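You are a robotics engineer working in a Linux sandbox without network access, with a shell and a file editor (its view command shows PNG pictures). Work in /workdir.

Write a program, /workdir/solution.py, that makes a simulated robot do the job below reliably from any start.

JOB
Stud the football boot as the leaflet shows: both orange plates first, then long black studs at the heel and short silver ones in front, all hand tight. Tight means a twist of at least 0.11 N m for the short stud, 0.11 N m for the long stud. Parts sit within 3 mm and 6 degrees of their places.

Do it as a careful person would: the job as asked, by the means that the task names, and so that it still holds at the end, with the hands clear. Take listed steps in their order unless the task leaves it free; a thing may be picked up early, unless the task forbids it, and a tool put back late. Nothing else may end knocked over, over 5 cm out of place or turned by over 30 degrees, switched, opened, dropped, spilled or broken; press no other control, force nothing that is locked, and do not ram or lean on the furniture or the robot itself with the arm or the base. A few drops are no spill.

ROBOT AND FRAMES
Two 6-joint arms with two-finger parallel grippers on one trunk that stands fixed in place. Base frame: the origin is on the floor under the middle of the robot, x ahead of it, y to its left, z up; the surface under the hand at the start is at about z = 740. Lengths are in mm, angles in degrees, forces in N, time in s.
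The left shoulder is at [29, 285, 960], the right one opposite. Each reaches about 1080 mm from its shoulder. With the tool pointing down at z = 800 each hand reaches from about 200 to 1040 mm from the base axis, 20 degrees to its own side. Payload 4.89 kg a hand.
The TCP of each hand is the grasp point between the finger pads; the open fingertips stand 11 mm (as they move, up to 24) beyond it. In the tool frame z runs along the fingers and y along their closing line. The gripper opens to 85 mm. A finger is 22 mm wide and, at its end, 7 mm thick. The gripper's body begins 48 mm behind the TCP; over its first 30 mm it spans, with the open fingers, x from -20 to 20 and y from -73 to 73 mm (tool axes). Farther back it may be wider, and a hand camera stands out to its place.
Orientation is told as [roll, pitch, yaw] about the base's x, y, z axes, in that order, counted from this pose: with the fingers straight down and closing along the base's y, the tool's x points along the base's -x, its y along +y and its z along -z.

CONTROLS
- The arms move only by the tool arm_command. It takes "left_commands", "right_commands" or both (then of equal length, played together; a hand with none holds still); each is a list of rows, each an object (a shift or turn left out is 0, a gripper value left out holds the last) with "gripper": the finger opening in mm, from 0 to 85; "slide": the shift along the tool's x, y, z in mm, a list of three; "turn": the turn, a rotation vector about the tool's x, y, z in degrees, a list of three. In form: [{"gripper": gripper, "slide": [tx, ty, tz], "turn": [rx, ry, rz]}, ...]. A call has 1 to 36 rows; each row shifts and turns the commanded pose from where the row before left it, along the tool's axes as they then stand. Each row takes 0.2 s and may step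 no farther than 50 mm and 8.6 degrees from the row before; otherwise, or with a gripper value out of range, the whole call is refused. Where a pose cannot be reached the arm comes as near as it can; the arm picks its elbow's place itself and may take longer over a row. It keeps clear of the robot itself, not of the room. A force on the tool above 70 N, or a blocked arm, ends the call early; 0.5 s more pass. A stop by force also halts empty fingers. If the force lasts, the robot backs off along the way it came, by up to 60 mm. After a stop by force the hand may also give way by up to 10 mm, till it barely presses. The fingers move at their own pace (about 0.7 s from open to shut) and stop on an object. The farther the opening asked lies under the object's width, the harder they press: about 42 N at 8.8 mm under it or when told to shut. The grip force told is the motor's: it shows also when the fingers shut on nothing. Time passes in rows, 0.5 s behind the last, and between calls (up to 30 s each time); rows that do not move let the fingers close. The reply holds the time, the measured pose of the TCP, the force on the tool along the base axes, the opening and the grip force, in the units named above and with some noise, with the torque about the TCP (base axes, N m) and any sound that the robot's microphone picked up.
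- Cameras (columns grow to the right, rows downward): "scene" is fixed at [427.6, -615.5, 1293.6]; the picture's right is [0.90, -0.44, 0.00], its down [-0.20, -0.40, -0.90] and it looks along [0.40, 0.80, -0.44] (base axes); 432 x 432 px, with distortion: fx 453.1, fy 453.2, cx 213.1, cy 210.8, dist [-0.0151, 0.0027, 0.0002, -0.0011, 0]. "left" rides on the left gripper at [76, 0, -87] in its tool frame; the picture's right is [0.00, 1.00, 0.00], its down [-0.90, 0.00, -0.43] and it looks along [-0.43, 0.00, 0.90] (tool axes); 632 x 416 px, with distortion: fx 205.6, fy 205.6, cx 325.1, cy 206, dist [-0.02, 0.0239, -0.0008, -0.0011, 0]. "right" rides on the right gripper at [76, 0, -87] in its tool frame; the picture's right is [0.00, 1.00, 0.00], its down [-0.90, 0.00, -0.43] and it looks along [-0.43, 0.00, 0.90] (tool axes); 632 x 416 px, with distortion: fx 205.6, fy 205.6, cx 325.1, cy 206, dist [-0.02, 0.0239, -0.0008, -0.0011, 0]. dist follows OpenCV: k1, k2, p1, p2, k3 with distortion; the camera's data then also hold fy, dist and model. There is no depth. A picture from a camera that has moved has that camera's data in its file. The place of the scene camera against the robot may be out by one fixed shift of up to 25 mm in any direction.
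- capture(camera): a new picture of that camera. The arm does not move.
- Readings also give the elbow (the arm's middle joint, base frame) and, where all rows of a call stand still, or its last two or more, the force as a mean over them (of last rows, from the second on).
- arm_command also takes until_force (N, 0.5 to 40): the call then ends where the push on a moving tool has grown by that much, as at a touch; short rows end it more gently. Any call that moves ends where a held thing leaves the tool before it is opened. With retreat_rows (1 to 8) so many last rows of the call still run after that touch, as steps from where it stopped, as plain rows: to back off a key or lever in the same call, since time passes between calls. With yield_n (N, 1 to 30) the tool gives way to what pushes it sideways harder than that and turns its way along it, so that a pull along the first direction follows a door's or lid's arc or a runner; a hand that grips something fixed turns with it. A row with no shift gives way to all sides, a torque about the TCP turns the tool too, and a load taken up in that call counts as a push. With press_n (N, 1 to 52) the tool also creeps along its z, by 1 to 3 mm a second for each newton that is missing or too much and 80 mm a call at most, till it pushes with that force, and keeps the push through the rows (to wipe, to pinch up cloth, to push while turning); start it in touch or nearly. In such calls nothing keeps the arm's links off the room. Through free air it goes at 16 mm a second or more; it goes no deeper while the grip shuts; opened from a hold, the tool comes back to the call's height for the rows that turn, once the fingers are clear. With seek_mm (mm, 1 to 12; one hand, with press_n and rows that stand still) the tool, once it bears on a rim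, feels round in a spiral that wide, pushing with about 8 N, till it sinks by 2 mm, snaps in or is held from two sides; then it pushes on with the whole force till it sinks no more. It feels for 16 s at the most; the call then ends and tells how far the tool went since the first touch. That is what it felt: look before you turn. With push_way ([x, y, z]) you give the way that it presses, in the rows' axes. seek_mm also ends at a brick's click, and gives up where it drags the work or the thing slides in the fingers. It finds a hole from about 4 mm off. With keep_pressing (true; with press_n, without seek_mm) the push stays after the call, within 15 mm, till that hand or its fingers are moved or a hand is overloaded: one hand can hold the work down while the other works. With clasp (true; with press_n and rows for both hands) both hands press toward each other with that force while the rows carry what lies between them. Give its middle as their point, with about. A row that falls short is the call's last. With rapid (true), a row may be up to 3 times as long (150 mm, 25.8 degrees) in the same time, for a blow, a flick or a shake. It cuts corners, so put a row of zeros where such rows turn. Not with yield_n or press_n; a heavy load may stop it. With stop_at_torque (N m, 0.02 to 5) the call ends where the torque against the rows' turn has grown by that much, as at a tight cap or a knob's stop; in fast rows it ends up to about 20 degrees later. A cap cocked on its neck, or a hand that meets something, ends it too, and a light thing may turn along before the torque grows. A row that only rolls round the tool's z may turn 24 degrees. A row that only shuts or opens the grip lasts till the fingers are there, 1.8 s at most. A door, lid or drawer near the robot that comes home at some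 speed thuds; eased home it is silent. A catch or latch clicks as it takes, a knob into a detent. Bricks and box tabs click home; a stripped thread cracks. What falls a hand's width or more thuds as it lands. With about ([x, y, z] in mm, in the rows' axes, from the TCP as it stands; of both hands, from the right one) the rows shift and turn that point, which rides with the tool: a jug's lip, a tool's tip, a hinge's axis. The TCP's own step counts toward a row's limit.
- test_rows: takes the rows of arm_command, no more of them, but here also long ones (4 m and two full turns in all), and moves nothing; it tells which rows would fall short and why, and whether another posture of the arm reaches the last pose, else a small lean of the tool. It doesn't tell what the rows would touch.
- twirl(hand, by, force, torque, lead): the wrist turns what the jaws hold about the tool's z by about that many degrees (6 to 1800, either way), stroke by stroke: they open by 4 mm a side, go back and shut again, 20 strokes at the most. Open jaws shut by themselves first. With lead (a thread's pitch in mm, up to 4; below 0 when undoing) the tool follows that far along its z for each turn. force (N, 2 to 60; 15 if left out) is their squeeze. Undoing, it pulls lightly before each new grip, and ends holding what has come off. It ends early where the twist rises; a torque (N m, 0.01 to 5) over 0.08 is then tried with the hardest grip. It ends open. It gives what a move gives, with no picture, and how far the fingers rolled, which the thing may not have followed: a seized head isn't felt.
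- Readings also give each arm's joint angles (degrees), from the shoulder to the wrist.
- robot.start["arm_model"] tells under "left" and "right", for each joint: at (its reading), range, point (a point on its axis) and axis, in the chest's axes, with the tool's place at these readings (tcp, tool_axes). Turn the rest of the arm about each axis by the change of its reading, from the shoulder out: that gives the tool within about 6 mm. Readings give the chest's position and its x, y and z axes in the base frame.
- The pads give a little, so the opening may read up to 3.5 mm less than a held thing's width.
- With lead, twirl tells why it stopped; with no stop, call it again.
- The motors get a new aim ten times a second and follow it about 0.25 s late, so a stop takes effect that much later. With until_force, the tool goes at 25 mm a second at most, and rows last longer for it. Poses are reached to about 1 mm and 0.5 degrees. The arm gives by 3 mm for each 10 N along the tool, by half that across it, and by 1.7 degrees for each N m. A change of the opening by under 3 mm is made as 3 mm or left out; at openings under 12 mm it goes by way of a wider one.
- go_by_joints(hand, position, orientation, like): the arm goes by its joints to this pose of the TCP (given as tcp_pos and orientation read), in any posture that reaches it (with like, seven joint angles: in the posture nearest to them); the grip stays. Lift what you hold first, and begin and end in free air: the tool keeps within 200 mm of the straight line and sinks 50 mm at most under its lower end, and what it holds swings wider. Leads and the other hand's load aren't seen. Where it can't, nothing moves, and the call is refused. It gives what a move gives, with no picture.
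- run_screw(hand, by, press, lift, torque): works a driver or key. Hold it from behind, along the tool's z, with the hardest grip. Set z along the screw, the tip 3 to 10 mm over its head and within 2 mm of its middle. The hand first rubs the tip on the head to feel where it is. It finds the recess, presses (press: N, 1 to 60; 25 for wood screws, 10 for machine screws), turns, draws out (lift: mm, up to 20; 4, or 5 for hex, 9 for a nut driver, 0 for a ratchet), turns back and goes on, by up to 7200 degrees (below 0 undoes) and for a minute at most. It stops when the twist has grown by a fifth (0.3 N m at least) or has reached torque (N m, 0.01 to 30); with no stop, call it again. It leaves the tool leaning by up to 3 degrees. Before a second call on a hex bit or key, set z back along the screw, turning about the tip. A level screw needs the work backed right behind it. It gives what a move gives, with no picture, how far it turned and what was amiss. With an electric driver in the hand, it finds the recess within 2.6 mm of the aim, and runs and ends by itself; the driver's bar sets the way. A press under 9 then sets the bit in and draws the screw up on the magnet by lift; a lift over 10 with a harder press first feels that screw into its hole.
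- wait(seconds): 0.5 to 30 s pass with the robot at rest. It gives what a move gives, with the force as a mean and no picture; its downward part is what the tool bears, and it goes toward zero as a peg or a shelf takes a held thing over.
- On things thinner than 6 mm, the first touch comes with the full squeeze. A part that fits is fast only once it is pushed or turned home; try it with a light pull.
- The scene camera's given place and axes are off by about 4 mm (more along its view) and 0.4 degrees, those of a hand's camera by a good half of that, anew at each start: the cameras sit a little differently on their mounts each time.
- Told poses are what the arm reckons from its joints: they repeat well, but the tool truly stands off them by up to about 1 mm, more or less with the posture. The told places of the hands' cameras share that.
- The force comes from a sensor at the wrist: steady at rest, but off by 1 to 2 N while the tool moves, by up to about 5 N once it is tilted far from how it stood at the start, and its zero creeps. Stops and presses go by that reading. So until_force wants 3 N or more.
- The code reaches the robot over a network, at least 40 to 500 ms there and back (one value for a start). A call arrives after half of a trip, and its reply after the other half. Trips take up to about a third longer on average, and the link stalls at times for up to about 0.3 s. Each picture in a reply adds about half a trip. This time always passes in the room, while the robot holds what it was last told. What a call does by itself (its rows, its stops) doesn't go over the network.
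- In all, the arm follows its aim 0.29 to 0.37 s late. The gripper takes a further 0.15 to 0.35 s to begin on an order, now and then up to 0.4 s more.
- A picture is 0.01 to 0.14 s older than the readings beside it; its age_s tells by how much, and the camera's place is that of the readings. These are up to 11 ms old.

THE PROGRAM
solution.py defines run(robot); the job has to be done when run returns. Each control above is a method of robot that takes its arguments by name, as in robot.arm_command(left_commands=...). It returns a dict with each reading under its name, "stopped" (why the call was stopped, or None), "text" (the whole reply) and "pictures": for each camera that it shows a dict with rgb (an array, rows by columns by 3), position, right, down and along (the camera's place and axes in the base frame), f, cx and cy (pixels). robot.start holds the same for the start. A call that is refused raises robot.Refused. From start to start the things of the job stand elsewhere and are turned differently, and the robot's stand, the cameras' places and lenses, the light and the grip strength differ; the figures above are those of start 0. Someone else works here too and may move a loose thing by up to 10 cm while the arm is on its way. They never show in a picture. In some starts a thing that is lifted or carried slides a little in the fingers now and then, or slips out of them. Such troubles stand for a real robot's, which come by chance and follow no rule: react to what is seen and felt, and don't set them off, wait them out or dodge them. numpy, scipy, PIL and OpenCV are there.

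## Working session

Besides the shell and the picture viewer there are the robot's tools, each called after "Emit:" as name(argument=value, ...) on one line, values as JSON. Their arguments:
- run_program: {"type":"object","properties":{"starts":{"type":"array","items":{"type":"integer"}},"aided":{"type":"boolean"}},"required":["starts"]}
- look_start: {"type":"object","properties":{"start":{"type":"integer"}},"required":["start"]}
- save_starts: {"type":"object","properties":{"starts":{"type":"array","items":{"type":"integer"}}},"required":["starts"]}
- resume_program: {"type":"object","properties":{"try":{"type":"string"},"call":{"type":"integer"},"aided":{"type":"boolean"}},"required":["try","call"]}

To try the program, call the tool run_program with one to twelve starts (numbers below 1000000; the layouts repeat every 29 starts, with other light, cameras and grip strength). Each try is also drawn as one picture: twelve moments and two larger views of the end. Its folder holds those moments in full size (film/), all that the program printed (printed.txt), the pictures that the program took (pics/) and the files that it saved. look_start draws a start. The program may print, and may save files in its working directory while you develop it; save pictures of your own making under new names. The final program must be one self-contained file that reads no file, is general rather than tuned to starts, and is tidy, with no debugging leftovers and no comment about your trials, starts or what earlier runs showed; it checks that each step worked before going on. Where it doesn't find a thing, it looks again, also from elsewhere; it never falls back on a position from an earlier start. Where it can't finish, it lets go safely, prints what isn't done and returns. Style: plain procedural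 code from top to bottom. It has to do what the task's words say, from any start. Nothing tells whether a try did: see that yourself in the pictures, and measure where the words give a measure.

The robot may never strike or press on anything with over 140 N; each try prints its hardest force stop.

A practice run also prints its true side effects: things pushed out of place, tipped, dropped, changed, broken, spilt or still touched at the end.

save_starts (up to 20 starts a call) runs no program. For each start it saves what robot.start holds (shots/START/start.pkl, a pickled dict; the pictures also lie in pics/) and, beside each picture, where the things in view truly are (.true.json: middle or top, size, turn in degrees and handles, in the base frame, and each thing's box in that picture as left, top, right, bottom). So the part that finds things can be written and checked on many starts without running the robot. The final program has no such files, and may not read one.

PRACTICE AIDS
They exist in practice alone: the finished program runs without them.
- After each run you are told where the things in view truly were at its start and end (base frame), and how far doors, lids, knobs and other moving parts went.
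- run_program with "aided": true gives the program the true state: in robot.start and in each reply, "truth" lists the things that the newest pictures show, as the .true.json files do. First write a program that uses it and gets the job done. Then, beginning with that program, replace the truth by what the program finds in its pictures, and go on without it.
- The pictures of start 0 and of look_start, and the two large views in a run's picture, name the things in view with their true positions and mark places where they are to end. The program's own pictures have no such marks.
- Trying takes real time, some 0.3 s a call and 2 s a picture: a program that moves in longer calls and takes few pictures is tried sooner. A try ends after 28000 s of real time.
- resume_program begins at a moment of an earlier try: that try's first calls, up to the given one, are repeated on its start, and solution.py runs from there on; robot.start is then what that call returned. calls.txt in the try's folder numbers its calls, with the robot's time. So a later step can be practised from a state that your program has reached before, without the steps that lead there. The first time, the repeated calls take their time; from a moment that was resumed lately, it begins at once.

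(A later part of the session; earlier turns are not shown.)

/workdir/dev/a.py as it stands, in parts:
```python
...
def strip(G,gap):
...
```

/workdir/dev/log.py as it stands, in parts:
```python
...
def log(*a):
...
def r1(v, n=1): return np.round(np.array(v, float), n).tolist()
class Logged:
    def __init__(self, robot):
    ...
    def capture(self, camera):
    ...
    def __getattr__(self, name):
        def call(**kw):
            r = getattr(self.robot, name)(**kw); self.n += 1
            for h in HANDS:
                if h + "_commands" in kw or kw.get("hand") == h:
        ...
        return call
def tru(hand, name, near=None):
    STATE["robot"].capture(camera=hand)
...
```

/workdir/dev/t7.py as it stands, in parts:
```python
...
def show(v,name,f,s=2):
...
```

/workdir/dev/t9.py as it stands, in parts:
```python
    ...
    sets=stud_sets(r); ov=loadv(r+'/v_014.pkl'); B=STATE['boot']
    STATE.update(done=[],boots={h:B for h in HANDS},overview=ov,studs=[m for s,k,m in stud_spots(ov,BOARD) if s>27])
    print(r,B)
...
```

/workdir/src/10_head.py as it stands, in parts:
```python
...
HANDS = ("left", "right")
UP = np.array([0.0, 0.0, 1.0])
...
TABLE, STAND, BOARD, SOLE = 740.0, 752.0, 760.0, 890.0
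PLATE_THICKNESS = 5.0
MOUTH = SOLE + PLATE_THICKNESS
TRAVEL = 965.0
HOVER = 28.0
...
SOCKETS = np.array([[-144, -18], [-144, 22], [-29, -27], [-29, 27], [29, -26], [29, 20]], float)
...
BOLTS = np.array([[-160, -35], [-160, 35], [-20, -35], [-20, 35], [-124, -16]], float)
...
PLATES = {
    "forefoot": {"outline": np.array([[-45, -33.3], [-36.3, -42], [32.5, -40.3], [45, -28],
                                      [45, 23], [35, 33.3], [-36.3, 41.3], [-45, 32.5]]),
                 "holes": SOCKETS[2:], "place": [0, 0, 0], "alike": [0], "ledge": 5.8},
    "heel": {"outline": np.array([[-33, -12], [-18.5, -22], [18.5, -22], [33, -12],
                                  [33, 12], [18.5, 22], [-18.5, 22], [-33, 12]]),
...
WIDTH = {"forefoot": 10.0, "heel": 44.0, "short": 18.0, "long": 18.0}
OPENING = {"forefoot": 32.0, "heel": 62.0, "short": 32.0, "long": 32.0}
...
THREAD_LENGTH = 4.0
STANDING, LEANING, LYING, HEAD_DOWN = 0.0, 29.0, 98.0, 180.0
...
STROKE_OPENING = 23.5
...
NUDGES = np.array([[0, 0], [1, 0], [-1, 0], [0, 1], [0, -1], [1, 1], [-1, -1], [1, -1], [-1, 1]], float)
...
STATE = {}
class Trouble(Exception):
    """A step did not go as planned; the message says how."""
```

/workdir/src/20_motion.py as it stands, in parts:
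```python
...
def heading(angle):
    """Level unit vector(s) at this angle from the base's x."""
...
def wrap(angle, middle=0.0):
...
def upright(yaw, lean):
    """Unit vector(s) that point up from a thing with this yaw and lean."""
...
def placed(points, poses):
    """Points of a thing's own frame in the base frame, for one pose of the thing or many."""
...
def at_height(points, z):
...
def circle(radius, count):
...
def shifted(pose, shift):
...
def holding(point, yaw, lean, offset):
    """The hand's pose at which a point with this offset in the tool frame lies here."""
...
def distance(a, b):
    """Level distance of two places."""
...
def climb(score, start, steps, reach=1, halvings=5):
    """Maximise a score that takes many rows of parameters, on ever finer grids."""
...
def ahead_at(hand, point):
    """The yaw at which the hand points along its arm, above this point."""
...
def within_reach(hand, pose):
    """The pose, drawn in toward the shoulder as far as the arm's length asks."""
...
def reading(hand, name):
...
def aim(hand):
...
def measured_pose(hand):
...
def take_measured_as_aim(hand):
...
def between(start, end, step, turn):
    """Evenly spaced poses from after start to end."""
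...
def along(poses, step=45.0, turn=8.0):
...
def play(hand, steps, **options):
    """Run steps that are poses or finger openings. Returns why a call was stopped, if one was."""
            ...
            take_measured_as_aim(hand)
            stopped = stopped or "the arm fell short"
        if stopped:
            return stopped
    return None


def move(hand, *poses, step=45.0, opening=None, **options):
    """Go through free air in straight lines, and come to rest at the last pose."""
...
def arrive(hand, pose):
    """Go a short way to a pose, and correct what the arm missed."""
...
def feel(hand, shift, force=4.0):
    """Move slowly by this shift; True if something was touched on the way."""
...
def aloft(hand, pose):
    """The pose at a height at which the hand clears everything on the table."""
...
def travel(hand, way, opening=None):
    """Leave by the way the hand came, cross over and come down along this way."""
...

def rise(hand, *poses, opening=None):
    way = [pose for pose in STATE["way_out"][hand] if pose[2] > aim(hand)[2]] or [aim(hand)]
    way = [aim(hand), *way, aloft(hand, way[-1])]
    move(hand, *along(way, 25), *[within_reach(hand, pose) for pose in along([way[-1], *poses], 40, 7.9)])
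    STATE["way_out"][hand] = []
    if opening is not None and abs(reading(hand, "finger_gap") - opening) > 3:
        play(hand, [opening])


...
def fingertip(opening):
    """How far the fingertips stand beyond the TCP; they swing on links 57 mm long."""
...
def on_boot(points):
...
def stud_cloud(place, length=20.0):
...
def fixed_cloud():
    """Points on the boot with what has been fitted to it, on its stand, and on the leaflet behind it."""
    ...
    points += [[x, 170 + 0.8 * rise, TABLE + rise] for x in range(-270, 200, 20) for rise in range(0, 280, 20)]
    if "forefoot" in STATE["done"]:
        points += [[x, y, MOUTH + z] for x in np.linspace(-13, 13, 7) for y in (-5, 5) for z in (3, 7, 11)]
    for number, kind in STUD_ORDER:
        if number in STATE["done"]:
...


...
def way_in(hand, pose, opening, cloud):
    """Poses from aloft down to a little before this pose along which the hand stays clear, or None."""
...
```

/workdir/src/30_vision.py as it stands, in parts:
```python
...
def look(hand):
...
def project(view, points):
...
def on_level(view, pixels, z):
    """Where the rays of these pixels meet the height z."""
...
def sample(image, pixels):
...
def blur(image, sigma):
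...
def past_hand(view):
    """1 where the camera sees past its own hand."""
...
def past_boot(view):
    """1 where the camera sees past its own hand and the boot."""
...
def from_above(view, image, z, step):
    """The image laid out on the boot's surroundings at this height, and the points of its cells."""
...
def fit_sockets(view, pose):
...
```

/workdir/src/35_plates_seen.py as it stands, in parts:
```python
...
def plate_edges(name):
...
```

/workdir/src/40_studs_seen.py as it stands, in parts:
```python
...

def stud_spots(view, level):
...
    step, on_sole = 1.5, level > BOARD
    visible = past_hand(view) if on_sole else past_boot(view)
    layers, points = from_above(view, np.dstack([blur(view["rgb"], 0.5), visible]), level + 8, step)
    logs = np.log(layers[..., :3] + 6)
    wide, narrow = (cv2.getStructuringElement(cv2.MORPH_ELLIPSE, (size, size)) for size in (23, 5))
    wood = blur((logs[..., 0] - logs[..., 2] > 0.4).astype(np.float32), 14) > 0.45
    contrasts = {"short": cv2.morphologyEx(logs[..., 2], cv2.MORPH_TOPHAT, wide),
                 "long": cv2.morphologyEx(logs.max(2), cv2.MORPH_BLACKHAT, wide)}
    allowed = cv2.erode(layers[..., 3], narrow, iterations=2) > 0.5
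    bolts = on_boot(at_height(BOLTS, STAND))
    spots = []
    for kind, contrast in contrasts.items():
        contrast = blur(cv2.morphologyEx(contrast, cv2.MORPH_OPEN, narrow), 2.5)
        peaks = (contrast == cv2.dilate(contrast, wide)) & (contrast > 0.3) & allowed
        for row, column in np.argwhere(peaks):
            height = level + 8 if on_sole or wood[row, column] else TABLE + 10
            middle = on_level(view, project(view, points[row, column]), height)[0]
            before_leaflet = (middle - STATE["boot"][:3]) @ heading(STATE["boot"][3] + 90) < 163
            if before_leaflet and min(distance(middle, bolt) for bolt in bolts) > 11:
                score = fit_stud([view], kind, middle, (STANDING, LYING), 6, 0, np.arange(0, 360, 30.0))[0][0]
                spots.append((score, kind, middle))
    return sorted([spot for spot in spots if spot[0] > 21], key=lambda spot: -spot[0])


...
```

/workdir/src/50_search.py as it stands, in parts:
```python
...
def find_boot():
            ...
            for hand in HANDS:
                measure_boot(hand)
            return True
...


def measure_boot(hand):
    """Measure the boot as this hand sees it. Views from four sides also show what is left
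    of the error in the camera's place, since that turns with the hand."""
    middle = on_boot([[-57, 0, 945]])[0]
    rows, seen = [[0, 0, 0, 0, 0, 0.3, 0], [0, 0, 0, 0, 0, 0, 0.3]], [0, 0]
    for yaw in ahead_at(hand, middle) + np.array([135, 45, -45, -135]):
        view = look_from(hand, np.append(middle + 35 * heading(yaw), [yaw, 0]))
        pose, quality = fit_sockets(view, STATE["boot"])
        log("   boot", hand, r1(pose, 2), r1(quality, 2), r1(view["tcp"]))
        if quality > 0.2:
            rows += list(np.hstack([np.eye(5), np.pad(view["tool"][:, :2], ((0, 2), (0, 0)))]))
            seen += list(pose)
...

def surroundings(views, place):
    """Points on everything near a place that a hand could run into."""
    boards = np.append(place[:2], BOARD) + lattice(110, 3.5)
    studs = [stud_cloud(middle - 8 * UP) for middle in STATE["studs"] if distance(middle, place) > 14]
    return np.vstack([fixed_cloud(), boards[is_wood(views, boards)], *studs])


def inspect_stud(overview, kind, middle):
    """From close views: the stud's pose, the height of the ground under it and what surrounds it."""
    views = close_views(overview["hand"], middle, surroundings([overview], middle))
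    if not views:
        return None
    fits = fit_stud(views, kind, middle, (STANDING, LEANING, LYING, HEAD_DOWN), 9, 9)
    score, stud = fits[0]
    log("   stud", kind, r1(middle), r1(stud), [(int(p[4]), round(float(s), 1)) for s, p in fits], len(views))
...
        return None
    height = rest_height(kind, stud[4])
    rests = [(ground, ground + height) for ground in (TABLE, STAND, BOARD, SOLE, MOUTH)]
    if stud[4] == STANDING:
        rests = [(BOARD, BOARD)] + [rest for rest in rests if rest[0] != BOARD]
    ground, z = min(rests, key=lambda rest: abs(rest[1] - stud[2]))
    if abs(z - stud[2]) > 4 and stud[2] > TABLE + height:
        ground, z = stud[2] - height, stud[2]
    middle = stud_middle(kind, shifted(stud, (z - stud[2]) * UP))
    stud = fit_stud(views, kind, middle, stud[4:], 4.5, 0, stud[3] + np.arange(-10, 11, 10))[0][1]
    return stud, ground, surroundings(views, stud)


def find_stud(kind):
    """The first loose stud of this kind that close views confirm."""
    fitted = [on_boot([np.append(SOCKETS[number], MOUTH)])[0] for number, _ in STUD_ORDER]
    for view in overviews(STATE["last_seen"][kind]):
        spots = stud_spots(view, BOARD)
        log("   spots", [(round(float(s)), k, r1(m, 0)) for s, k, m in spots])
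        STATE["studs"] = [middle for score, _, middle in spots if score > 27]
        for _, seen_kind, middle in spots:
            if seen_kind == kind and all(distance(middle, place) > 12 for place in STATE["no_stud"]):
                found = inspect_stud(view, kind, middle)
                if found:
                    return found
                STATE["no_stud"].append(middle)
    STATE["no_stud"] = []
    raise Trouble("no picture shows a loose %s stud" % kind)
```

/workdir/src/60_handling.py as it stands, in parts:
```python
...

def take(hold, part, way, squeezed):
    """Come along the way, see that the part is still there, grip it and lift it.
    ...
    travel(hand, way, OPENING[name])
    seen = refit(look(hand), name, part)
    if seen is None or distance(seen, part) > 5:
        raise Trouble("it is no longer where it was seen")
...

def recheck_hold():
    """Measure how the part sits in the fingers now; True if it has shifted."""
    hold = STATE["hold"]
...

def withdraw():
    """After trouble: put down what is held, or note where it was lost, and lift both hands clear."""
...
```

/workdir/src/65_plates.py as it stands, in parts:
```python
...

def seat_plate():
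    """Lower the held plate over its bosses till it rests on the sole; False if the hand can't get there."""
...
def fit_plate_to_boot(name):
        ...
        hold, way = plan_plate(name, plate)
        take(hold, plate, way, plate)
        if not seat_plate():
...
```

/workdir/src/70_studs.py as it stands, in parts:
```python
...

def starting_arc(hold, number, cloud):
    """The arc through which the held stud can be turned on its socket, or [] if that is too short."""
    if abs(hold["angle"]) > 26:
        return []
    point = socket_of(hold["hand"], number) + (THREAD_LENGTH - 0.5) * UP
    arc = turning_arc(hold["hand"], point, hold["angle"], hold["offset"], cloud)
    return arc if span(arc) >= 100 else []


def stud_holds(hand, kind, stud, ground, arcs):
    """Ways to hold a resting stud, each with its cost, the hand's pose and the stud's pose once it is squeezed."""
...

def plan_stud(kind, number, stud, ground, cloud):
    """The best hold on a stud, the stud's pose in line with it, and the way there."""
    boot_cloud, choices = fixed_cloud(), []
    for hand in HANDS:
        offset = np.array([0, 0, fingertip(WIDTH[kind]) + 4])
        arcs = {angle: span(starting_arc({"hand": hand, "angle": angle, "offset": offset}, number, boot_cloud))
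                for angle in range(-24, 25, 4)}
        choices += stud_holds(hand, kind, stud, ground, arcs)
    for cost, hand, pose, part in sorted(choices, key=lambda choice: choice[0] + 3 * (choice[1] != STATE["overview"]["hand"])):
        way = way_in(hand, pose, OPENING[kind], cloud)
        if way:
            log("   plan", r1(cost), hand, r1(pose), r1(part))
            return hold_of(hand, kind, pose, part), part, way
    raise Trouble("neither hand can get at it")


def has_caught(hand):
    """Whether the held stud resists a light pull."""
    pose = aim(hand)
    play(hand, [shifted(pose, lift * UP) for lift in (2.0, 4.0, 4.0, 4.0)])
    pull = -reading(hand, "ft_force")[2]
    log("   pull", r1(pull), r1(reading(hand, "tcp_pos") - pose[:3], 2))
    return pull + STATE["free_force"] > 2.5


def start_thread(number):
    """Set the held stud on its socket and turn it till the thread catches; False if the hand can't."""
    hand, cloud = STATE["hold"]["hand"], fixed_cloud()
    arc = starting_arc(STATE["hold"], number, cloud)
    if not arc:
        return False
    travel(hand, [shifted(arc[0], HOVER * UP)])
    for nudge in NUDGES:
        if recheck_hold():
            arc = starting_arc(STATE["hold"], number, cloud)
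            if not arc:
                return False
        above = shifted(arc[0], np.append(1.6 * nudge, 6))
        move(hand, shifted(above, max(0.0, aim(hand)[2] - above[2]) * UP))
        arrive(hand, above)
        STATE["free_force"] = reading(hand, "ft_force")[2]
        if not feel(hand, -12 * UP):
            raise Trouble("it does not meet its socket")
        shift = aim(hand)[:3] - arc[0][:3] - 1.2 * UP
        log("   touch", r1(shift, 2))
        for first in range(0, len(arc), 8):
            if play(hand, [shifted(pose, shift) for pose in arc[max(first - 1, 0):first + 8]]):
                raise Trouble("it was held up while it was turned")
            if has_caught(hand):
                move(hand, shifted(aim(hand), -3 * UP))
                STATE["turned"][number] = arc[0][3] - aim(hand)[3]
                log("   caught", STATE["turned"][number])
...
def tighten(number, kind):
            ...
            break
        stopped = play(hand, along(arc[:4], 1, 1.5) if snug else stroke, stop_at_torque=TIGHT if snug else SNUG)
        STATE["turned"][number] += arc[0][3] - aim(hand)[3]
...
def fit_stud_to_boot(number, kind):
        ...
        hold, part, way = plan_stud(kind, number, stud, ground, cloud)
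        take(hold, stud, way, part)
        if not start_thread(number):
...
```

View /workdir/v/a.png

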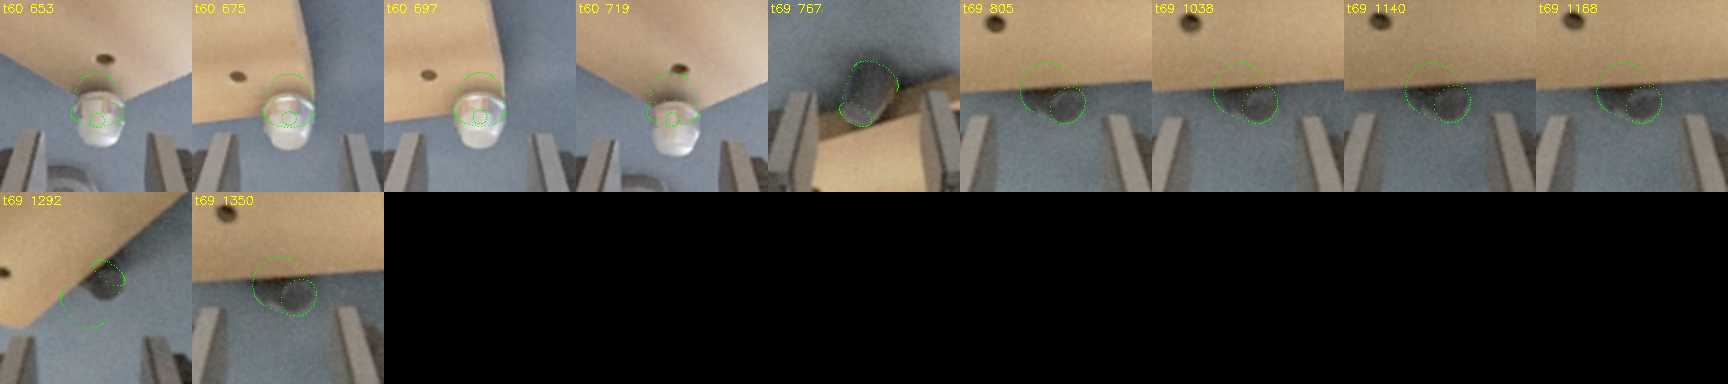

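```bash
cd /workdir; grep -E "stop_at_torque|turned" runs/014_start60/log.txt | awk '/turned/{print p, $2; next} {p=$0}' | grep -B1 -E "STOP|0.14" | cut -c1-170 | sed 's/stop_at_torque//' | head -24; grep "turned" runs/014_start{60,69,58,38}/log.txt -h | grep stopped | awk '{printf "%s ", $2}'; echo; sed -n '/#396 /,/#412 /p' runs/014_start60/log.txt | cut -c1-150| sed 's/stop_at_torque//'; sed -n '/#636 /,/#654 /p' runs/014_start60/log.txt | grep -v "^#" | cut -c1-200; grep -h " g 1[0-9]\.\| g 4[34]\." runs/0{10,11,12}*/log.txt | awk '{print $NF}' | head -3
```

```text
#407 t790.7 l n14 {'': 0.1} [845.6, 123.1, 923.5] [-0.1, 0.1, -176.0] F [2.2, 2.3, 0.3] T [-0.04, -0.05, 0.01] g 17.7 21.1  1429.1
#414 t804.0 l n14 {'': 0.1} [845.3, 122.7, 924.0] [-0.1, 0.4, -36.6] F [-0.3, -0.4, 0.2] T [0.02, 0.01, -0.02] g 17.2 20.3 STOP stopped in row 10 (left hand
#420 t819.0 l n18 {'': 0.14} [844.9, 123.1, 924.2] [0.0, 0.2, 134.9] F [-0.3, 0.1, 0.5] T [-0.02, -0.06, -0.07] g 17.2 20.7 STOP stopped in row 15 (left han
--
#476 t944.3 l n14 {'': 0.1} [899.4, 122.9, 923.7] [-0.2, 0.2, -174.9] F [0.8, -0.6, -0.2] T [-0.01, 0.08, 0.01] g 17.7 20.9  1366.7
#482 t956.5 l n14 {'': 0.1} [898.8, 123.1, 924.7] [-0.2, 0.0, -17.5] F [-0.6, -0.3, 0.1] T [0.07, 0.02, 0.01] g 17.2 21.0 STOP stopped in row 9 (left hand):
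#488 t970.2 l n18 {'': 0.14} [898.9, 123.2, 923.5] [0.1, 0.2, 139.6] F [0.3, 0.4, 0.1] T [-0.07, 0.03, -0.06] g 17.7 20.6 STOP stopped in row 11 (left hand)
--
#580 t1163.4 l n14 {'': 0.1} [846.3, 65.0, 923.7] [0.0, 0.0, -179.4] F [0.3, 0.6, 0.0] T [-0.17, 0.07, 0.03] g 17.7 21.2  1366.7
#586 t1175.2 l n14 {'': 0.1} [846.6, 64.8, 924.9] [-0.1, -0.1, -29.2] F [0.8, 0.2, 0.9] T [-0.15, 0.02, -0.14] g 17.2 20.7 STOP stopped in row 9 (left hand)
#592 t1187.7 l n18 {'': 0.14} [846.1, 64.9, 924.3] [0.1, -0.1, 138.8] F [0.5, 0.2, 1.5] T [-0.06, 0.03, -0.08] g 17.2 20.6 STOP stopped in row 9 (left hand)
--
#902 t1868.8 l n14 {'': 0.1} [854.3, 238.1, 923.6] [0.2, 0.2, -167.3] F [0.6, 0.9, 0.4] T [-0.05, 0.06, 0.03] g 16.8 20.7  1366.7
#908 t1880.7 l n14 {'': 0.1} [854.8, 237.8, 924.0] [0.1, 0.2, -11.1] F [2.1, 1.1, 2.0] T [-0.11, -0.03, -0.05] g 16.8 20.8 STOP stopped in row 9 (left hand)
#914 t1894.7 l n18 {'': 0.14} [853.8, 238.1, 923.5] [0.0, 0.0, 145.6] F [0.8, 0.3, 0.1] T [-0.04, 0.11, -0.05] g 16.8 21.0 STOP stopped in row 13 (left hand
--
#970 t2019.5 l n14 {'': 0.1} [894.1, 238.1, 923.7] [-0.1, 0.0, -167.4] F [0.8, 0.5, 0.7] T [-0.09, 0.13, 0.02] g 16.8 21.0  1366.7
#976 t2031.8 l n14 {'': 0.1} [894.5, 237.9, 924.8] [-0.1, -0.2, -12.3] F [1.8, 0.1, 3.0] T [-0.05, -0.07, -0.03] g 16.3 20.3 STOP stopped in row 10 (left ha
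#982 t2045.1 l n18 {'': 0.14} [894.3, 237.8, 923.7] [0.2, -0.1, 145.8] F [0.7, 0.8, 0.1] T [-0.13, 0.11, -0.05] g 16.8 21.1 STOP stopped in row 13 (left han
1618.2 1635.6 1537.4 1551.0 1544.6 1554.4 1538.4 1553.3 1539.6 1554.5 1543.8 1557.7 1640.8 1653.4 1535.6 1540.7 1534.0 1548.5 1536.2 1545.0 1535.4 1536.5 1543.0 1544.5 1561.8 1564.6 1540.8 1550.5 1540.4 1541.5 1537.4 1540.0 
#396 t764.4 l n1  [845.2, 123.0, 923.9] [0.0, 0.3, -175.5] F [0.2, 0.9, 0.2] T [-0.14, 0.03, 0.0] g 23.7 0.0 
#397 t768.3 l n16  [844.6, 122.8, 933.8] [0.1, -0.1, 152.7] F [-0.1, 0.4, 0.2] T [-0.06, -0.01, 0.0] g 23.7 0.1 
#398 t769.4 l n2  [844.6, 122.9, 933.9] [0.1, -0.1, 152.5] F [-0.2, 0.5, 0.0] T [-0.08, -0.02, 0.0] g 23.7 0.1 
#399 t771.2 l n5 {'until_force': 6.0} [845.2, 122.9, 924.1] [0.1, -0.1, 152.5] F [0.3, 0.6, -0.5] T [-0.09, 0.04, 0.02] g 23.7 0.2 
#400 t772.5 l n1  [845.3, 123.0, 924.2] [0.1, -0.1, 152.5] F [0.8, 1.1, -0.3] T [-0.05, 0.04, 0.0] g 17.7 21.2 
#401 t776.9 l n14 {'': 0.1} [845.0, 122.9, 923.5] [-0.2, 0.1, -175.4] F [-0.5, -0.5, -0.7] T [0.01, -0.06, -0.01] g 17.7 21.1 
   turned 1101.1 None
#402 t779.1 l n1  [844.8, 122.8, 923.8] [-0.2, 0.1, -175.4] F [-0.6, 0.0, 0.1] T [-0.01, -0.08, 0.02] g 23.7 0.1 
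#403 t783.0 l n16  [845.2, 122.8, 933.7] [0.4, 0.0, 152.7] F [0.3, 0.6, 0.2] T [-0.09, 0.04, 0.02] g 23.7 0.1 
#404 t784.1 l n2  [845.2, 122.8, 933.8] [0.4, 0.1, 152.5] F [-0.1, 0.2, 0.3] T [-0.05, -0.02, 0.02] g 23.7 0.0 
#405 t785.9 l n5 {'until_force': 6.0} [845.6, 122.9, 924.0] [0.4, 0.0, 152.5] F [-0.1, 0.4, 0.9] T [-0.05, -0.02, 0.01] g 23.7 0.1 
#406 t787.2 l n1  [845.6, 122.9, 924.1] [0.4, 0.1, 152.5] F [0.1, 0.5, 0.9] T [-0.05, -0.01, 0.03] g 17.7 20.5 
#407 t790.7 l n14 {'': 0.1} [845.6, 123.1, 923.5] [-0.1, 0.1, -176.0] F [2.2, 2.3, 0.3] T [-0.04, -0.05, 0.01] g 17.7 21.1 
   turned 1429.1 None
#408 t792.0 l n1  [845.7, 122.8, 924.0] [0.2, -0.2, -175.7] F [-0.2, 0.3, 0.6] T [-0.05, -0.03, 0.01] g 23.7 0.1 
#409 t796.0 l n16  [844.4, 123.2, 933.9] [-0.2, -0.3, 152.7] F [0.3, 0.1, -0.5] T [-0.03, 0.04, 0.01] g 23.7 0.0 
#410 t797.1 l n2  [844.4, 123.1, 934.0] [-0.2, -0.3, 152.5] F [-0.1, 0.2, -0.4] T [-0.05, -0.03, 0.01] g 23.7 0.0 
#411 t798.2 l n2  [845.3, 122.6, 934.0] [-0.2, -0.3, 152.5] F [0.2, 0.8, -0.4] T [-0.13, 0.03, 0.01] g 23.7 0.1 
#412 t800.0 l n5 {'until_force': 6.0} [845.6, 122.6, 923.6] [-0.2, -0.3, 152.5] F [0.1, 0.2, 0.4] T [-0.04, 0.0, 0.02] g 23.7 0.2 
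   spots [(46, 'long', [835.0, -118.0, 768.0]), (45, 'long', [764.0, -102.0, 768.0]), (32, 'short', [786.0, 1.0, 750.0]), (21, 'short', [848.0, -111.0, 768.0])]
   spots [(39, 'short', [801.0, -21.0, 750.0]), (37, 'long', [758.0, -99.0, 768.0]), (35, 'long', [829.0, -113.0, 768.0])]
   stud short [800.5, -21.2, 750.0] [790.6, -10.3, 768.4, 0.0, 180.0] [(180, 28.9), (29, 23.8), (98, 20.9), (0, 19.4)] 2
   plan 264.0 right [789.1, -19.1, 785.6, 80.1, 32.0] [790.7, -9.8, 767.0, 80.1, -180.0]
   refit short [([3.0, -4.8, 0.0, 0.0, 0.0], 8.4)]
TROUBLE The short stud for socket 6 it is no longer where it was seen
41.2
41.7
41.6
```

```bash
cd /workdir; cat > dev/ed.py <<'EOF'
def sub(f,a,b):
    f='/workdir/src/'+f; s=open(f).read(); assert s.count(a)==1,(f,s.count(a),a); open(f,'w').write(s.replace(a,b))
def fn(f,name,new):
    import re
    f='/workdir/src/'+f; s=open(f).read(); i=s.index('def %s('%name); m=re.search(r'\n\n\n(?=\S)',s[i:]); j=i+m.start() if m else len(s.rstrip())
    if new.strip(): s=s[:i]+new.strip('\n')+s[j:]
    else: s=s[:i]+s[j:].lstrip('\n')
    open(f,'w').write(s.rstrip()+'\n')
H,M,V,PS,SS,SE,HA,PL,ST,R='10_head.py 20_motion.py 30_vision.py 35_plates_seen.py 40_studs_seen.py 50_search.py 60_handling.py 65_plates.py 70_studs.py 90_run.py'.split()
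EOF
python3 - <<'EOF'
exec(open('/workdir/dev/ed.py').read())
sub(H,'''np.array([[-45, -33.3], [-36.3, -42], [32.5, -40.3], [45, -28],
                                      [45, 23], [35, 33.3], [-36.3, 41.3], [-45, 32.5]]),
                 "holes": SOCKETS[2:], "place": [0, 0, 0],''','''np.array([[-45, -31.8], [-36.3, -40.5], [32.5, -38.8], [45, -26.5],
                                      [45, 24.5], [35, 34.8], [-36.3, 42.8], [-45, 34]]),
                 "holes": SOCKETS[2:] + [0, 1.5], "place": [0, -1.5, 0],''')
sub(M,'''            stopped = stopped or "the arm fell short"
''','''            stopped = stopped or "the arm fell short"
        if aim(hand)[2] > TRAVEL - 2:
            STATE["way_out"][hand] = []
''')
fn(M,'rise','''def rise(hand, *poses, opening=None):
    way = [aim(hand)] + [pose for pose in STATE["way_out"][hand] if pose[2] > aim(hand)[2] + 2]
    way.append(aloft(hand, way[-1]))
    move(hand, *along(way, 25), *[within_reach(hand, pose) for pose in along([way[-1], *poses], 40, 7.9)])
    if opening is not None and abs(reading(hand, "finger_gap") - opening) > 3:
        play(hand, [opening])
''')
sub(M,'''    if "forefoot" in STATE["done"]:
        points += [[x, y, MOUTH + z] for x in np.linspace(-13, 13, 7) for y in (-5, 5) for z in (3, 7, 11)]
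''','''    for name, plate in PLATES.items():
        if name in STATE["done"]:
            x, y, yaw = plate["place"]
            points += list(placed(plate_edges(name)[0], [x, y, MOUTH, yaw, 0]))
    if "forefoot" in STATE["done"]:
        points += [[x, y, MOUTH + z] for x in np.linspace(-13, 13, 7) for y in (-6.5, 3.5) for z in (3, 7, 11)]
''')
fn(V,'fit_sockets','''def fit_sockets(views, boot):
    """Refine the boot's pose on the outlines of its bare brass sockets, as seen from several sides.
    Also gives what is left of the error in the camera's place, which turns with the hand,
    and how well the sockets show."""
    rim = circle(1.0, 20)
    middles = at_height(SOCKETS, SOLE + PLATE_THICKNESS / 2)
    blues = [np.log(blur(view["rgb"][..., 2], 0.7)) for view in views]
    shown = [sample(past_hand(view), project(view, placed(middles, boot)[:, None] + 9 * rim)).min(1) for view in views]

    def score(rows):
        total = -0.002 * (rows[:, 5:] ** 2).sum(1)
        for view, blue, weight in zip(views, blues, shown):
            centres = (placed(middles, rows[:, :5]) - (rows[:, 5:] @ view["tool"].T[:2])[:, None])[:, :, None]
            slant = (centres - view["position"]) * [1, 1, 0] / (view["position"][2] - centres[..., 2:])
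            outline = centres + 5.3 * rim + 1.6 * slant * np.tanh(4 * (slant * rim).sum(-1, keepdims=True))
            inside, outside = project(view, outline - 0.9 * rim), project(view, outline + 0.9 * rim)
            total += np.tanh(sample(blue, outside) - sample(blue, inside)).mean(2) @ weight / max(np.sum(shown), 6)
        return total

    row = climb(score, np.append(boot, [0, 0]), [1.2, 1.2, 0, 0.6, 0, 0, 0], reach=4, halvings=2)[0]
    row, quality = climb(score, row, [0.5, 0.5, 0.5, 0.25, 0, 0.5, 0.5], halvings=3)
    log("   boot", r1(row, 2), r1(quality, 2), r1(np.sum(shown, 0)))
    return row[:5] * [1, 1, 0, 1, 0], row[5:], quality
''')
fn(SE,'measure_boot','''def measure_boot(hand):
    """Measure the boot as this hand sees it."""
    middle = on_boot([[-57, 0, 945]])[0]
    views = [look_from(hand, np.append(middle + 35 * heading(yaw), [yaw, 0]))
             for yaw in ahead_at(hand, middle) + np.array([135, 45, -45, -135])]
    boot, camera_shift, quality = fit_sockets(views, STATE["boot"])
    if quality < 0.2:
        raise Trouble("its sockets do not show from near by")
    STATE["boot"] = STATE["boots"][hand] = boot
    STATE["mount"][hand][:2] += camera_shift
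''')
fn(SS,'stud_spots','''def stud_spots(view, level):
    """Small pale or dark things on the table or on the sole: how well a stud fits them, their kind and their middle."""
    step, on_sole = 1.5, level > BOARD
    visible = past_hand(view) - past_boot(view) if on_sole else past_boot(view)
    layers, points = from_above(view, np.dstack([blur(view["rgb"], 0.5), visible]), level + 8, step)
    logs = np.log(layers[..., :3] + 6)
    wide, narrow = (cv2.getStructuringElement(cv2.MORPH_ELLIPSE, (size, size)) for size in (23, 5))
    wood = blur((logs[..., 0] - logs[..., 2] > 0.4).astype(np.float32), 14) > 0.45
    allowed = cv2.erode(layers[..., 3], narrow, iterations=2) > 0.5
    fitted = SOCKETS[list(STATE["turned"])] if on_sole else BOLTS
    spots = []
    for contrast in (cv2.morphologyEx(logs[..., 2], cv2.MORPH_TOPHAT, wide),
                     cv2.morphologyEx(logs.max(2), cv2.MORPH_BLACKHAT, wide)):
        contrast = blur(cv2.morphologyEx(contrast, cv2.MORPH_OPEN, narrow), 2.5)
        peaks = (contrast == cv2.dilate(contrast, wide)) & (contrast > (0.15 if on_sole else 0.3)) & allowed
        for row, column in np.argwhere(peaks):
            height = level + 8 if on_sole or wood[row, column] else TABLE + 10
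            middle = on_level(view, project(view, points[row, column]), height)[0]
            before_leaflet = (middle - STATE["boot"][:3]) @ heading(STATE["boot"][3] + 90) < 163
            if before_leaflet and all(distance(middle, place) > 11 + 4 * on_sole for place in on_boot(at_height(fitted, 0))):
                kind = stud_kind([view], middle)
                score = fit_stud([view], kind, middle, (STANDING, LYING), 6, 0, np.arange(0, 360, 30.0))[0][0]
                spots.append((score, kind, middle))
    return sorted([spot for spot in spots if spot[0] > 21], key=lambda spot: -spot[0])
''')
fn(SE,'surroundings','''def surroundings(views, place):
    """Points on everything near a place that a hand could run into."""
    boards = np.append(place[:2], BOARD) + lattice(110, 2.0)
    wood = cv2.morphologyEx(is_wood(views, boards).reshape(111, 111).astype(np.uint8), cv2.MORPH_OPEN, np.ones((3, 3)))
    wood = cv2.dilate(wood, cv2.getStructuringElement(cv2.MORPH_ELLIPSE, (5, 5)))
    inner = cv2.erode(wood, np.ones((3, 3)))
    inner[::3, ::3] = 0
    studs = [stud_cloud(middle - 8 * UP) for middle in STATE["studs"] if distance(middle, place) > 16]
    return np.vstack([fixed_cloud(), boards[(wood > inner).ravel()], *studs])
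''')
fn(SE,'inspect_stud','''def inspect_stud(overview, kind, middle):
    """From close views: the stud's pose, the height of the ground under it and what surrounds it."""
    STATE["studs"] = [other for other in STATE["studs"] if distance(other, middle) > 10]
    views = close_views(overview["hand"], middle, surroundings([overview], middle))
    if not views:
        return None
    heights = (SOLE + 12,) if middle[2] > SOLE else (TABLE + 11, BOARD + 9)
    fits = [fit for z in heights for fit in fit_stud(views, kind, on_level(overview, project(overview, middle), z)[0],
                                                     (STANDING, LEANING, LYING, HEAD_DOWN), 9, 7.5)]
    score, stud = max(fits, key=lambda fit: fit[0])
    log("   stud", kind, r1(middle), r1(stud), [(int(p[4]), round(float(s), 1)) for s, p in fits], len(views))
    if score < 24 or stud_kind(views, stud_middle(kind, stud)) != kind:
        return None
    height = rest_height(kind, stud[4])
    rests = [(ground, ground + height) for ground in (TABLE, STAND, BOARD, SOLE, MOUTH)]
    if stud[4] == STANDING:
        rests = [(BOARD, BOARD)] + [rest for rest in rests if rest[0] != STAND or stud[2] < BOARD - 3]
    ground, z = min(rests, key=lambda rest: abs(rest[1] - stud[2]))
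    if abs(z - stud[2]) > 4 and stud[2] > TABLE + height:
        ground, z = stud[2] - height, stud[2]
    middle = stud_middle(kind, shifted(stud, (z - stud[2]) * UP))
    stud = fit_stud(views, kind, middle, stud[4:], 4.5, 0, stud[3] + np.arange(-10, 11, 10))[0][1]
    return stud, ground, surroundings(views + [overview], stud)
''')
fn(SE,'find_stud','''def find_stud(kind):
    """The first loose stud of this kind that close views confirm."""
    for view in overviews(STATE["last_seen"][kind]):
        spots = stud_spots(view, BOARD) + stud_spots(view, SOLE)
        log("   spots", [(round(float(s)), k[0], r1(m, 0)) for s, k, m in spots])
        for _, seen_kind, middle in spots:
            if seen_kind == kind and all(np.linalg.norm(middle - place) > 12 for place in STATE["no_stud"]):
                STATE["studs"] = [other for score, _, other in spots if score > 27]
                found = inspect_stud(view, kind, middle)
                if found:
                    return found
                STATE["no_stud"].append(middle)
    STATE["no_stud"] = []
    raise Trouble("no picture shows a loose %s stud" % kind)
''')
fn(HA,'refit','''def refit(view, name, part, partly_hidden):
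    """A resting part's pose, measured afresh near where it should be, or None if it is not there."""
    if name in PLATES:
        pose, quality = fit_plate([view], name, part, [1.5, 1.5, 0, 2, 0])
        log("   refit", name, r1(pose - part, 2), r1(quality, 2))
        return pose if quality > 0.11 else None
    score, pose = fit_stud([view], name, stud_middle(name, part), part[4:], 4.5, 0, part[3:4])[0]
    log("   refit", name, r1(pose - part), r1(score), partly_hidden)
    if score > 20:
        return pose
    return part if partly_hidden and score > 8 else None
''')
sub(HA,'def take(hold, part, way, squeezed):','def take(hold, part, squeezed, way, cloud):')
sub(HA,'''    seen = refit(look(hand), name, part)
''','''    view = look(hand)
    seen = refit(view, name, part, not in_sight(view["position"], part[:3], cloud))
''')
fn(HA,'recheck_hold','')
fn(HA,'withdraw','''def lower_and_release():
    """Put down what is held: on a free place, or else right below. If it is gone, note where."""
    hand, name = STATE["hold"]["hand"], STATE["hold"]["name"]
    for put_down in (set_down, lambda: feel(hand, (TABLE - aim(hand)[2]) * UP)):
        play(hand, [0.0])
        if STATE["hold"] and reading(hand, "finger_gap") > 3:
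            try:
                put_down()
                break
            except Trouble:
                take_measured_as_aim(hand)
    if STATE["hold"]:
        STATE["last_seen"][name] = aim(hand)[:3]
        let_go(hand, OPENING[name])


def withdraw():
    """After trouble: free the fingers and lift both hands clear."""
    if STATE["hold"]:
        lower_and_release()
    for hand in HANDS:
        if reading(hand, "grasp_force") > 5:
            let_go(hand, min(85.0, reading(hand, "finger_gap") + 7))
        if aim(hand)[2] < TRAVEL - 2:
            rise(hand)
''')
sub(PL,'take(hold, plate, way, plate)','take(hold, plate, plate, way, fixed_cloud())')
sub(PL,'def seat_plate():','''def measure_held_plate():
    """Measure how the plate sits in the fingers now."""
    hand, name = STATE["hold"]["hand"], STATE["hold"]["name"]
    pose, quality = fit_plate([look(hand)], name, held_pose(STATE["hold"]), [1.5, 1.5, 1.5, 2, 2])
    log("   held", name, r1(pose - held_pose(STATE["hold"]), 2), r1(quality, 2))
    if quality < 0.11 or not grips(hand, name):
        raise Trouble("it no longer sits properly in the fingers")
    hold = hold_of(hand, name, measured_pose(hand), pose)
    if np.linalg.norm(hold["offset"] - STATE["hold"]["offset"]) > 1.5 or abs(hold["angle"] - STATE["hold"]["angle"]) > 2:
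        STATE["hold"] = hold


def seat_plate():''')
sub(PL,'        recheck_hold()\n','        measure_held_plate()\n')
fn(ST,'starting_arc','''def starting_arc(hold, number, cloud):
    """The arc through which the held stud can be turned on its socket."""
    if abs(hold["angle"]) > 27:
        return []
    point = socket_of(hold["hand"], number) + (THREAD_LENGTH - 0.5) * UP
    return turning_arc(hold["hand"], point, hold["angle"], hold["offset"], cloud)
''')
fn(ST,'stud_holds','''def stud_holds(hand, kind, stud, ground):
    """Ways to hold a resting stud, for its socket or only for putting it down elsewhere. Each has its
    cost, whether it is meant for the socket, the hand, its pose, and the stud's pose once it is squeezed."""
    axis = upright(*stud[3:])
    point, ahead = stud[:3] + 2 * axis, ahead_at(hand, stud)
    yaws = list(ahead + np.arange(-165, 166, 15.0))
    if stud[4] % 180:
        yaws += [wrap(stud[3], ahead), wrap(stud[3] + 180, ahead)]
    for yaw, lean in itertools.product(yaws, range(-56, 41, 8)):
        tilt = np.degrees(np.arctan2(-axis @ heading(yaw), axis[2]))
        askew, angle = np.degrees(np.arcsin(abs(axis @ heading(yaw + 90)))), wrap(lean - tilt)
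        part = np.append(point - 2 * upright(yaw, tilt), [yaw, tilt])
        rest = staging_tilt(angle)[0]
        cost = (0.6 * abs(angle) + 0.4 * abs(lean) + 3 * max(0, abs(lean) - 32) + 2 * askew
                + 0.02 * abs(yaw - ahead) + 3 * (hand != STATE["overview"]["hand"]))
        uses = [(False, 60 + rest, [(angle, 4.8)] if rest == STANDING else [])] if askew < 50 else []
        if askew < 20 and abs(angle) <= 25:
            uses.append((True, 0, [(angle, 3.0)]))
        for (direct, extra, put), across in itertools.product(uses, (0, 3.5, -3.5, 7, -7)):
            offset = pad_offset(kind, across, (lean, point[2] - ground - 1.7), *put)
            beyond = offset[2] - fingertip(WIDTH[kind])
            if beyond < (4 if abs(angle) < 35 else -2):
                yield (cost + extra + 3 * max(beyond, -4) + abs(across), direct, hand,
                       holding(point, yaw, lean, offset), part)
''')
fn(ST,'plan_stud','''def plan_stud(kind, number, stud, ground, cloud):
    """The best hold on a stud, the stud's pose in line with it, and the way there."""
    choices = [choice for hand in HANDS for choice in stud_holds(hand, kind, stud, ground)]
    boot_cloud, spans = fixed_cloud(), {}
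    for cost, direct, hand, pose, part in sorted(choices, key=lambda choice: choice[0]):
        hold = hold_of(hand, kind, pose, part)
        key = (hand, round(hold["angle"] / 2), *hold["offset"].round())
        if spans.get(key, 360) < 90 and direct:
            continue
        way = way_in(hand, pose, OPENING[kind], cloud)
        if way and direct:
            spans[key] = span(starting_arc(hold, number, boot_cloud))
        if way and (not direct or spans[key] >= 90):
            log("   plan", r1(cost), direct, hand, r1(pose), r1(part), r1(hold["offset"]), r1(spans.get(key, 0)))
            return hold, part, way
    raise Trouble("neither hand can get at it")
''')
fn(ST,'has_caught','''def has_caught(hand):
    """Whether the held stud stays down when the hand pulls lightly."""
    pose, height = aim(hand), reading(hand, "tcp_pos")[2]
    play(hand, [shifted(pose, lift * UP) for lift in (2.0, 4.0, 4.0, 4.0)])
    log("   pull", r1(reading(hand, "ft_force")), r1(reading(hand, "tcp_pos")[2] - height, 2))
    return reading(hand, "tcp_pos")[2] - height < 1.5
''')
fn(ST,'start_thread','''def start_thread(number):
    """Set the held stud on its socket and turn it till the thread catches; False if the hand can't."""
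    hand, kind = STATE["hold"]["hand"], STATE["hold"]["name"]
    arc = starting_arc(STATE["hold"], number, fixed_cloud())
    if span(arc) < 55:
        return False
    arc = arc[max(0, len(arc) // 2 - 6):][:13]
    travel(hand, [shifted(arc[0], HOVER * UP)])
    for nudge in NUDGES[:5]:
        above = shifted(arc[0], np.append(1.8 * nudge, 11))
        arrive(hand, above)
        if not feel(hand, -18 * UP) or not grips(hand, kind):
            raise Trouble("it does not meet its socket")
        shift = aim(hand)[:3] - arc[0][:3] - 1.2 * UP
        log("   touch", r1(shift, 2))
        stopped = play(hand, [shifted(pose, shift) for pose in arc])
        if has_caught(hand) and grips(hand, kind):
            STATE["turned"][number] = arc[0][3] - aim(hand)[3]
            log("   caught", STATE["turned"][number])
            let_go(hand, STROKE_OPENING + 3)
            return True
        if stopped:
            raise Trouble(stopped)
        move(hand, *[shifted(pose, above[:3] - arc[0][:3]) for pose in arc[::-1]])
    raise Trouble("its thread does not catch")
''')
sub(ST,'take(hold, stud, way, part)','take(hold, stud, part, way, cloud)')
EOF
python3 - <<'EOF'
f='/workdir/dev/log.py'; s=open(f).read()
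s=s[:s.index('def tru(')]
s=s.replace('''            r = getattr(self.robot, name)(**kw); self.n += 1
''','''            if STATE["reply"]["t"] > LIMIT: raise Enough()
            r = getattr(self.robot, name)(**kw); self.n += 1
''').replace('class Logged:','LIMIT = 1500\nclass Enough(Exception): pass\nclass Logged:')
open(f,'w').write(s)
EOF
cat > dev/main.py <<'EOF'


_run = run
def run(robot):
    try:
        _run(Logged(robot))
    except Enough:
        print("dev time limit")
    log("END")
EOF
cat > dev/x1.py <<'EOF'
def twist(hand):
    play(hand, [aim(hand)] * 4); return reading(hand, "ft_torque")[2]
_tighten = tighten
def tighten(number, kind):
    hand, arc = stroke_arc(number)
    stroke = arc[1:] if arc[0][4] else between(arc[0], arc[-1], 1, 23.5)
    travel(hand, [shifted(arc[0], 22 * UP)], STROKE_OPENING + 3)
    for k in range(14):
        arrive(hand, shifted(arc[0], 10 * UP)); feel(hand, -10 * UP, 6.0); play(hand, [0.0])
        stopped = play(hand, stroke, stop_at_torque=0.06)
        let_go(hand, STROKE_OPENING)
        back = [pose for pose in [arc[0], *stroke][::-1] if pose[3] > aim(hand)[3] - 4]
        lifted = [shifted(pose, 10 * UP) for pose in back]
        play(hand, along([aim(hand), shifted(aim(hand), 10 * UP), lifted[0]], 10) + lifted[1:])
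        if stopped: break
    arrive(hand, shifted(arc[0], 10 * UP)); feel(hand, -10 * UP, 6.0)
    log("   zeros", r1([twist(hand) for _ in range(6)], 3)); play(hand, [0.0]); T = []
    for pose in along(arc[:14], 1, 2.7):
        play(hand, [pose] * 3); T.append(reading(hand, "ft_torque")[2])
    log("   twists", r1(T, 3)); log("   hold", r1([twist(hand) for _ in range(4)], 3))
    look(hand); log("   tr", [t for t in STATE["robot"].truth if t["centre"][2] > 895 and "stud" in t["name"]])
    play(hand, [STROKE_OPENING]); log("   zeros", r1([twist(hand) for _ in range(3)], 3))
    r = STATE["robot"].twirl(hand=hand, by=60, force=60, torque=0.3); log(r["text"][:900])
    r = STATE["robot"].capture(camera=hand); log("   tr", [t for t in STATE["robot"].truth if t["centre"][2] > 895 and "stud" in t["name"]])
    raise Enough()
EOF
cat src/*.py dev/log.py dev/x1.py dev/main.py > solution.py; python3 -m pyflakes solution.py; sed -i 's/STATE.update(done=\[\],/STATE.update(done=[],turned={},/; s/studs=\[m for s,k,m in stud_spots(ov,BOARD) if s>27\])/); STATE["studs"]=[m for s,k,m in stud_spots(ov,BOARD) if s>27]/' dev/t9.py; python3 dev/t9.py 2>&1 | sed 's/array//g; s/np.float..//g; s/np.False_/F/g; s/np.True_/T/g' | grep -E "plan|Error|line|strokes|->" | cut -c1-170 | sed 's/{.*}//'
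```

```text
   strokes [('left', 328, (0.0)), ('left', 328, (0.0)), ('left', 328, (0.0)), ('left', 328, (0.0)), ('left', 328, (0.0)), ('left', 148, (12.0))]
   plan 132.9 False right [837.4, 3.6, 768.0, 18.0, 32.0] [846.5, 6.5, 749.7, 18.0, 98.0] [1.7, 0.0, 20.6] 0.0
      -> 740.0  0 2.4s
   plan 14.7 True left [734.2, -57.7, 787.2, -26.0, 8.0] [737.4, -59.3, 760.0, -26.0, 0.0] [0.3, 0.0, 27.4] 140.6
      -> 760.0  141 1.9s
   plan 2.1 True left [763.5, -102.8, 785.9, -27.8, 0.0] [763.5, -102.8, 760.0, -27.8, 0.0] [0.0, 0.0, 25.9] 328.0
      -> 760.0  328 1.8s
   strokes [('left', 328, (0.0)), ('left', 172, (6.0)), ('right', 328, (0.0)), ('right', 125, (18.0)), ('right', 328, (0.0)), ('right', 141, (6.0))]
   plan 132.8 False right [823.1, -269.4, 768.3, -24.0, -24.0] [813.6, -265.2, 749.7, -24.0, -98.0] [1.9, 0.0, 21.2] 0.0
      -> 740.0  0 2.1s
   plan 11.7 True right [768.5, -129.8, 787.2, 12.2, 8.0] [772.0, -129.1, 760.0, 12.2, 0.0] [0.3, -0.0, 27.4] 156.2
      -> 760.0  156 1.8s
   plan 2.1 True left [748.2, -173.5, 785.9, -32.3, 0.0] [748.2, -173.5, 760.0, -32.3, 0.0] [0.0, 0.0, 25.9] 328.0
      -> 760.0  328 1.7s
   strokes [('left', 328, (0.0)), ('left', 328, (0.0)), ('left', 328, (0.0)), ('left', 156, (6.0)), ('left', 328, (0.0)), ('right', 328, (0.0))]
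   plan 133.1 False right [961.3, -225.4, 768.3, -33.0, 24.0] [970.0, -231.1, 749.7, -33.0, 98.0] [-1.9, -0.0, 21.2] 0.0
      -> 740.0  0 0.8s
   strokes [('left', 328, (0.0)), ('left', 328, (0.0)), ('left', 328, (0.0)), ('left', 156, (6.0)), ('left', 328, (0.0)), ('right', 328, (0.0))]
   plan 132.4 False right [775.8, -169.1, 768.3, 12.0, 24.0] [786.0, -166.9, 749.7, 12.0, 98.0] [-1.9, 0.0, 21.2] 0.0
      -> 740.0  0 2.5s
   plan -0.9 True right [662.1, -192.1, 785.9, 8.7, 0.0] [662.1, -192.1, 760.0, 8.7, 0.0] [0.0, 0.0, 25.9] 328.0
      -> 760.0  328 1.6s
   plan 2.1 True left [668.3, -241.4, 785.9, -38.8, 0.0] [668.3, -241.4, 760.0, -38.8, 0.0] [0.0, 0.0, 25.9] 328.0
      -> 760.0  328 1.4s
   strokes [('left', 328, (0.0)), ('left', 109, (12.0)), ('right', 328, (0.0)), ('right', 141, (6.0)), ('right', 328, (0.0)), ('right', 328, (0.0))]
   plan 123.2 False right [886.4, -312.1, 769.2, -1.9, 0.0] [879.7, -311.9, 744.5, -1.9, 10.7] [6.6, 0.0, 24.7] 0.0
      -> 740.0  62 3.6s
   plan -0.9 True right [788.7, -228.0, 785.9, 4.5, 0.0] [788.7, -228.0, 760.0, 4.5, 0.0] [0.0, 0.0, 25.9] 328.0
      -> 760.0  328 1.5s
   plan 11.7 True right [787.6, -278.1, 787.2, 0.6, 8.0] [791.1, -278.1, 760.0, 0.6, 0.0] [0.3, -0.0, 27.4] 125.0
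      -> 760.0  125 1.5s
   strokes [('left', 328, (0.0)), ('left', 328, (0.0)), ('left', 328, (0.0)), ('left', 125, (12.0)), ('right', 328, (0.0)), ('right', 125, (18.0))]
   plan 220.9 False right [899.6, -113.0, 773.9, 11.4, 40.0] [911.7, -110.5, 756.4, 11.4, 99.4] [1.8, -0.0, 21.4] 0.0
      -> 746.6437982572004  0 1.0s
python3.13: No module named pyflakes
```

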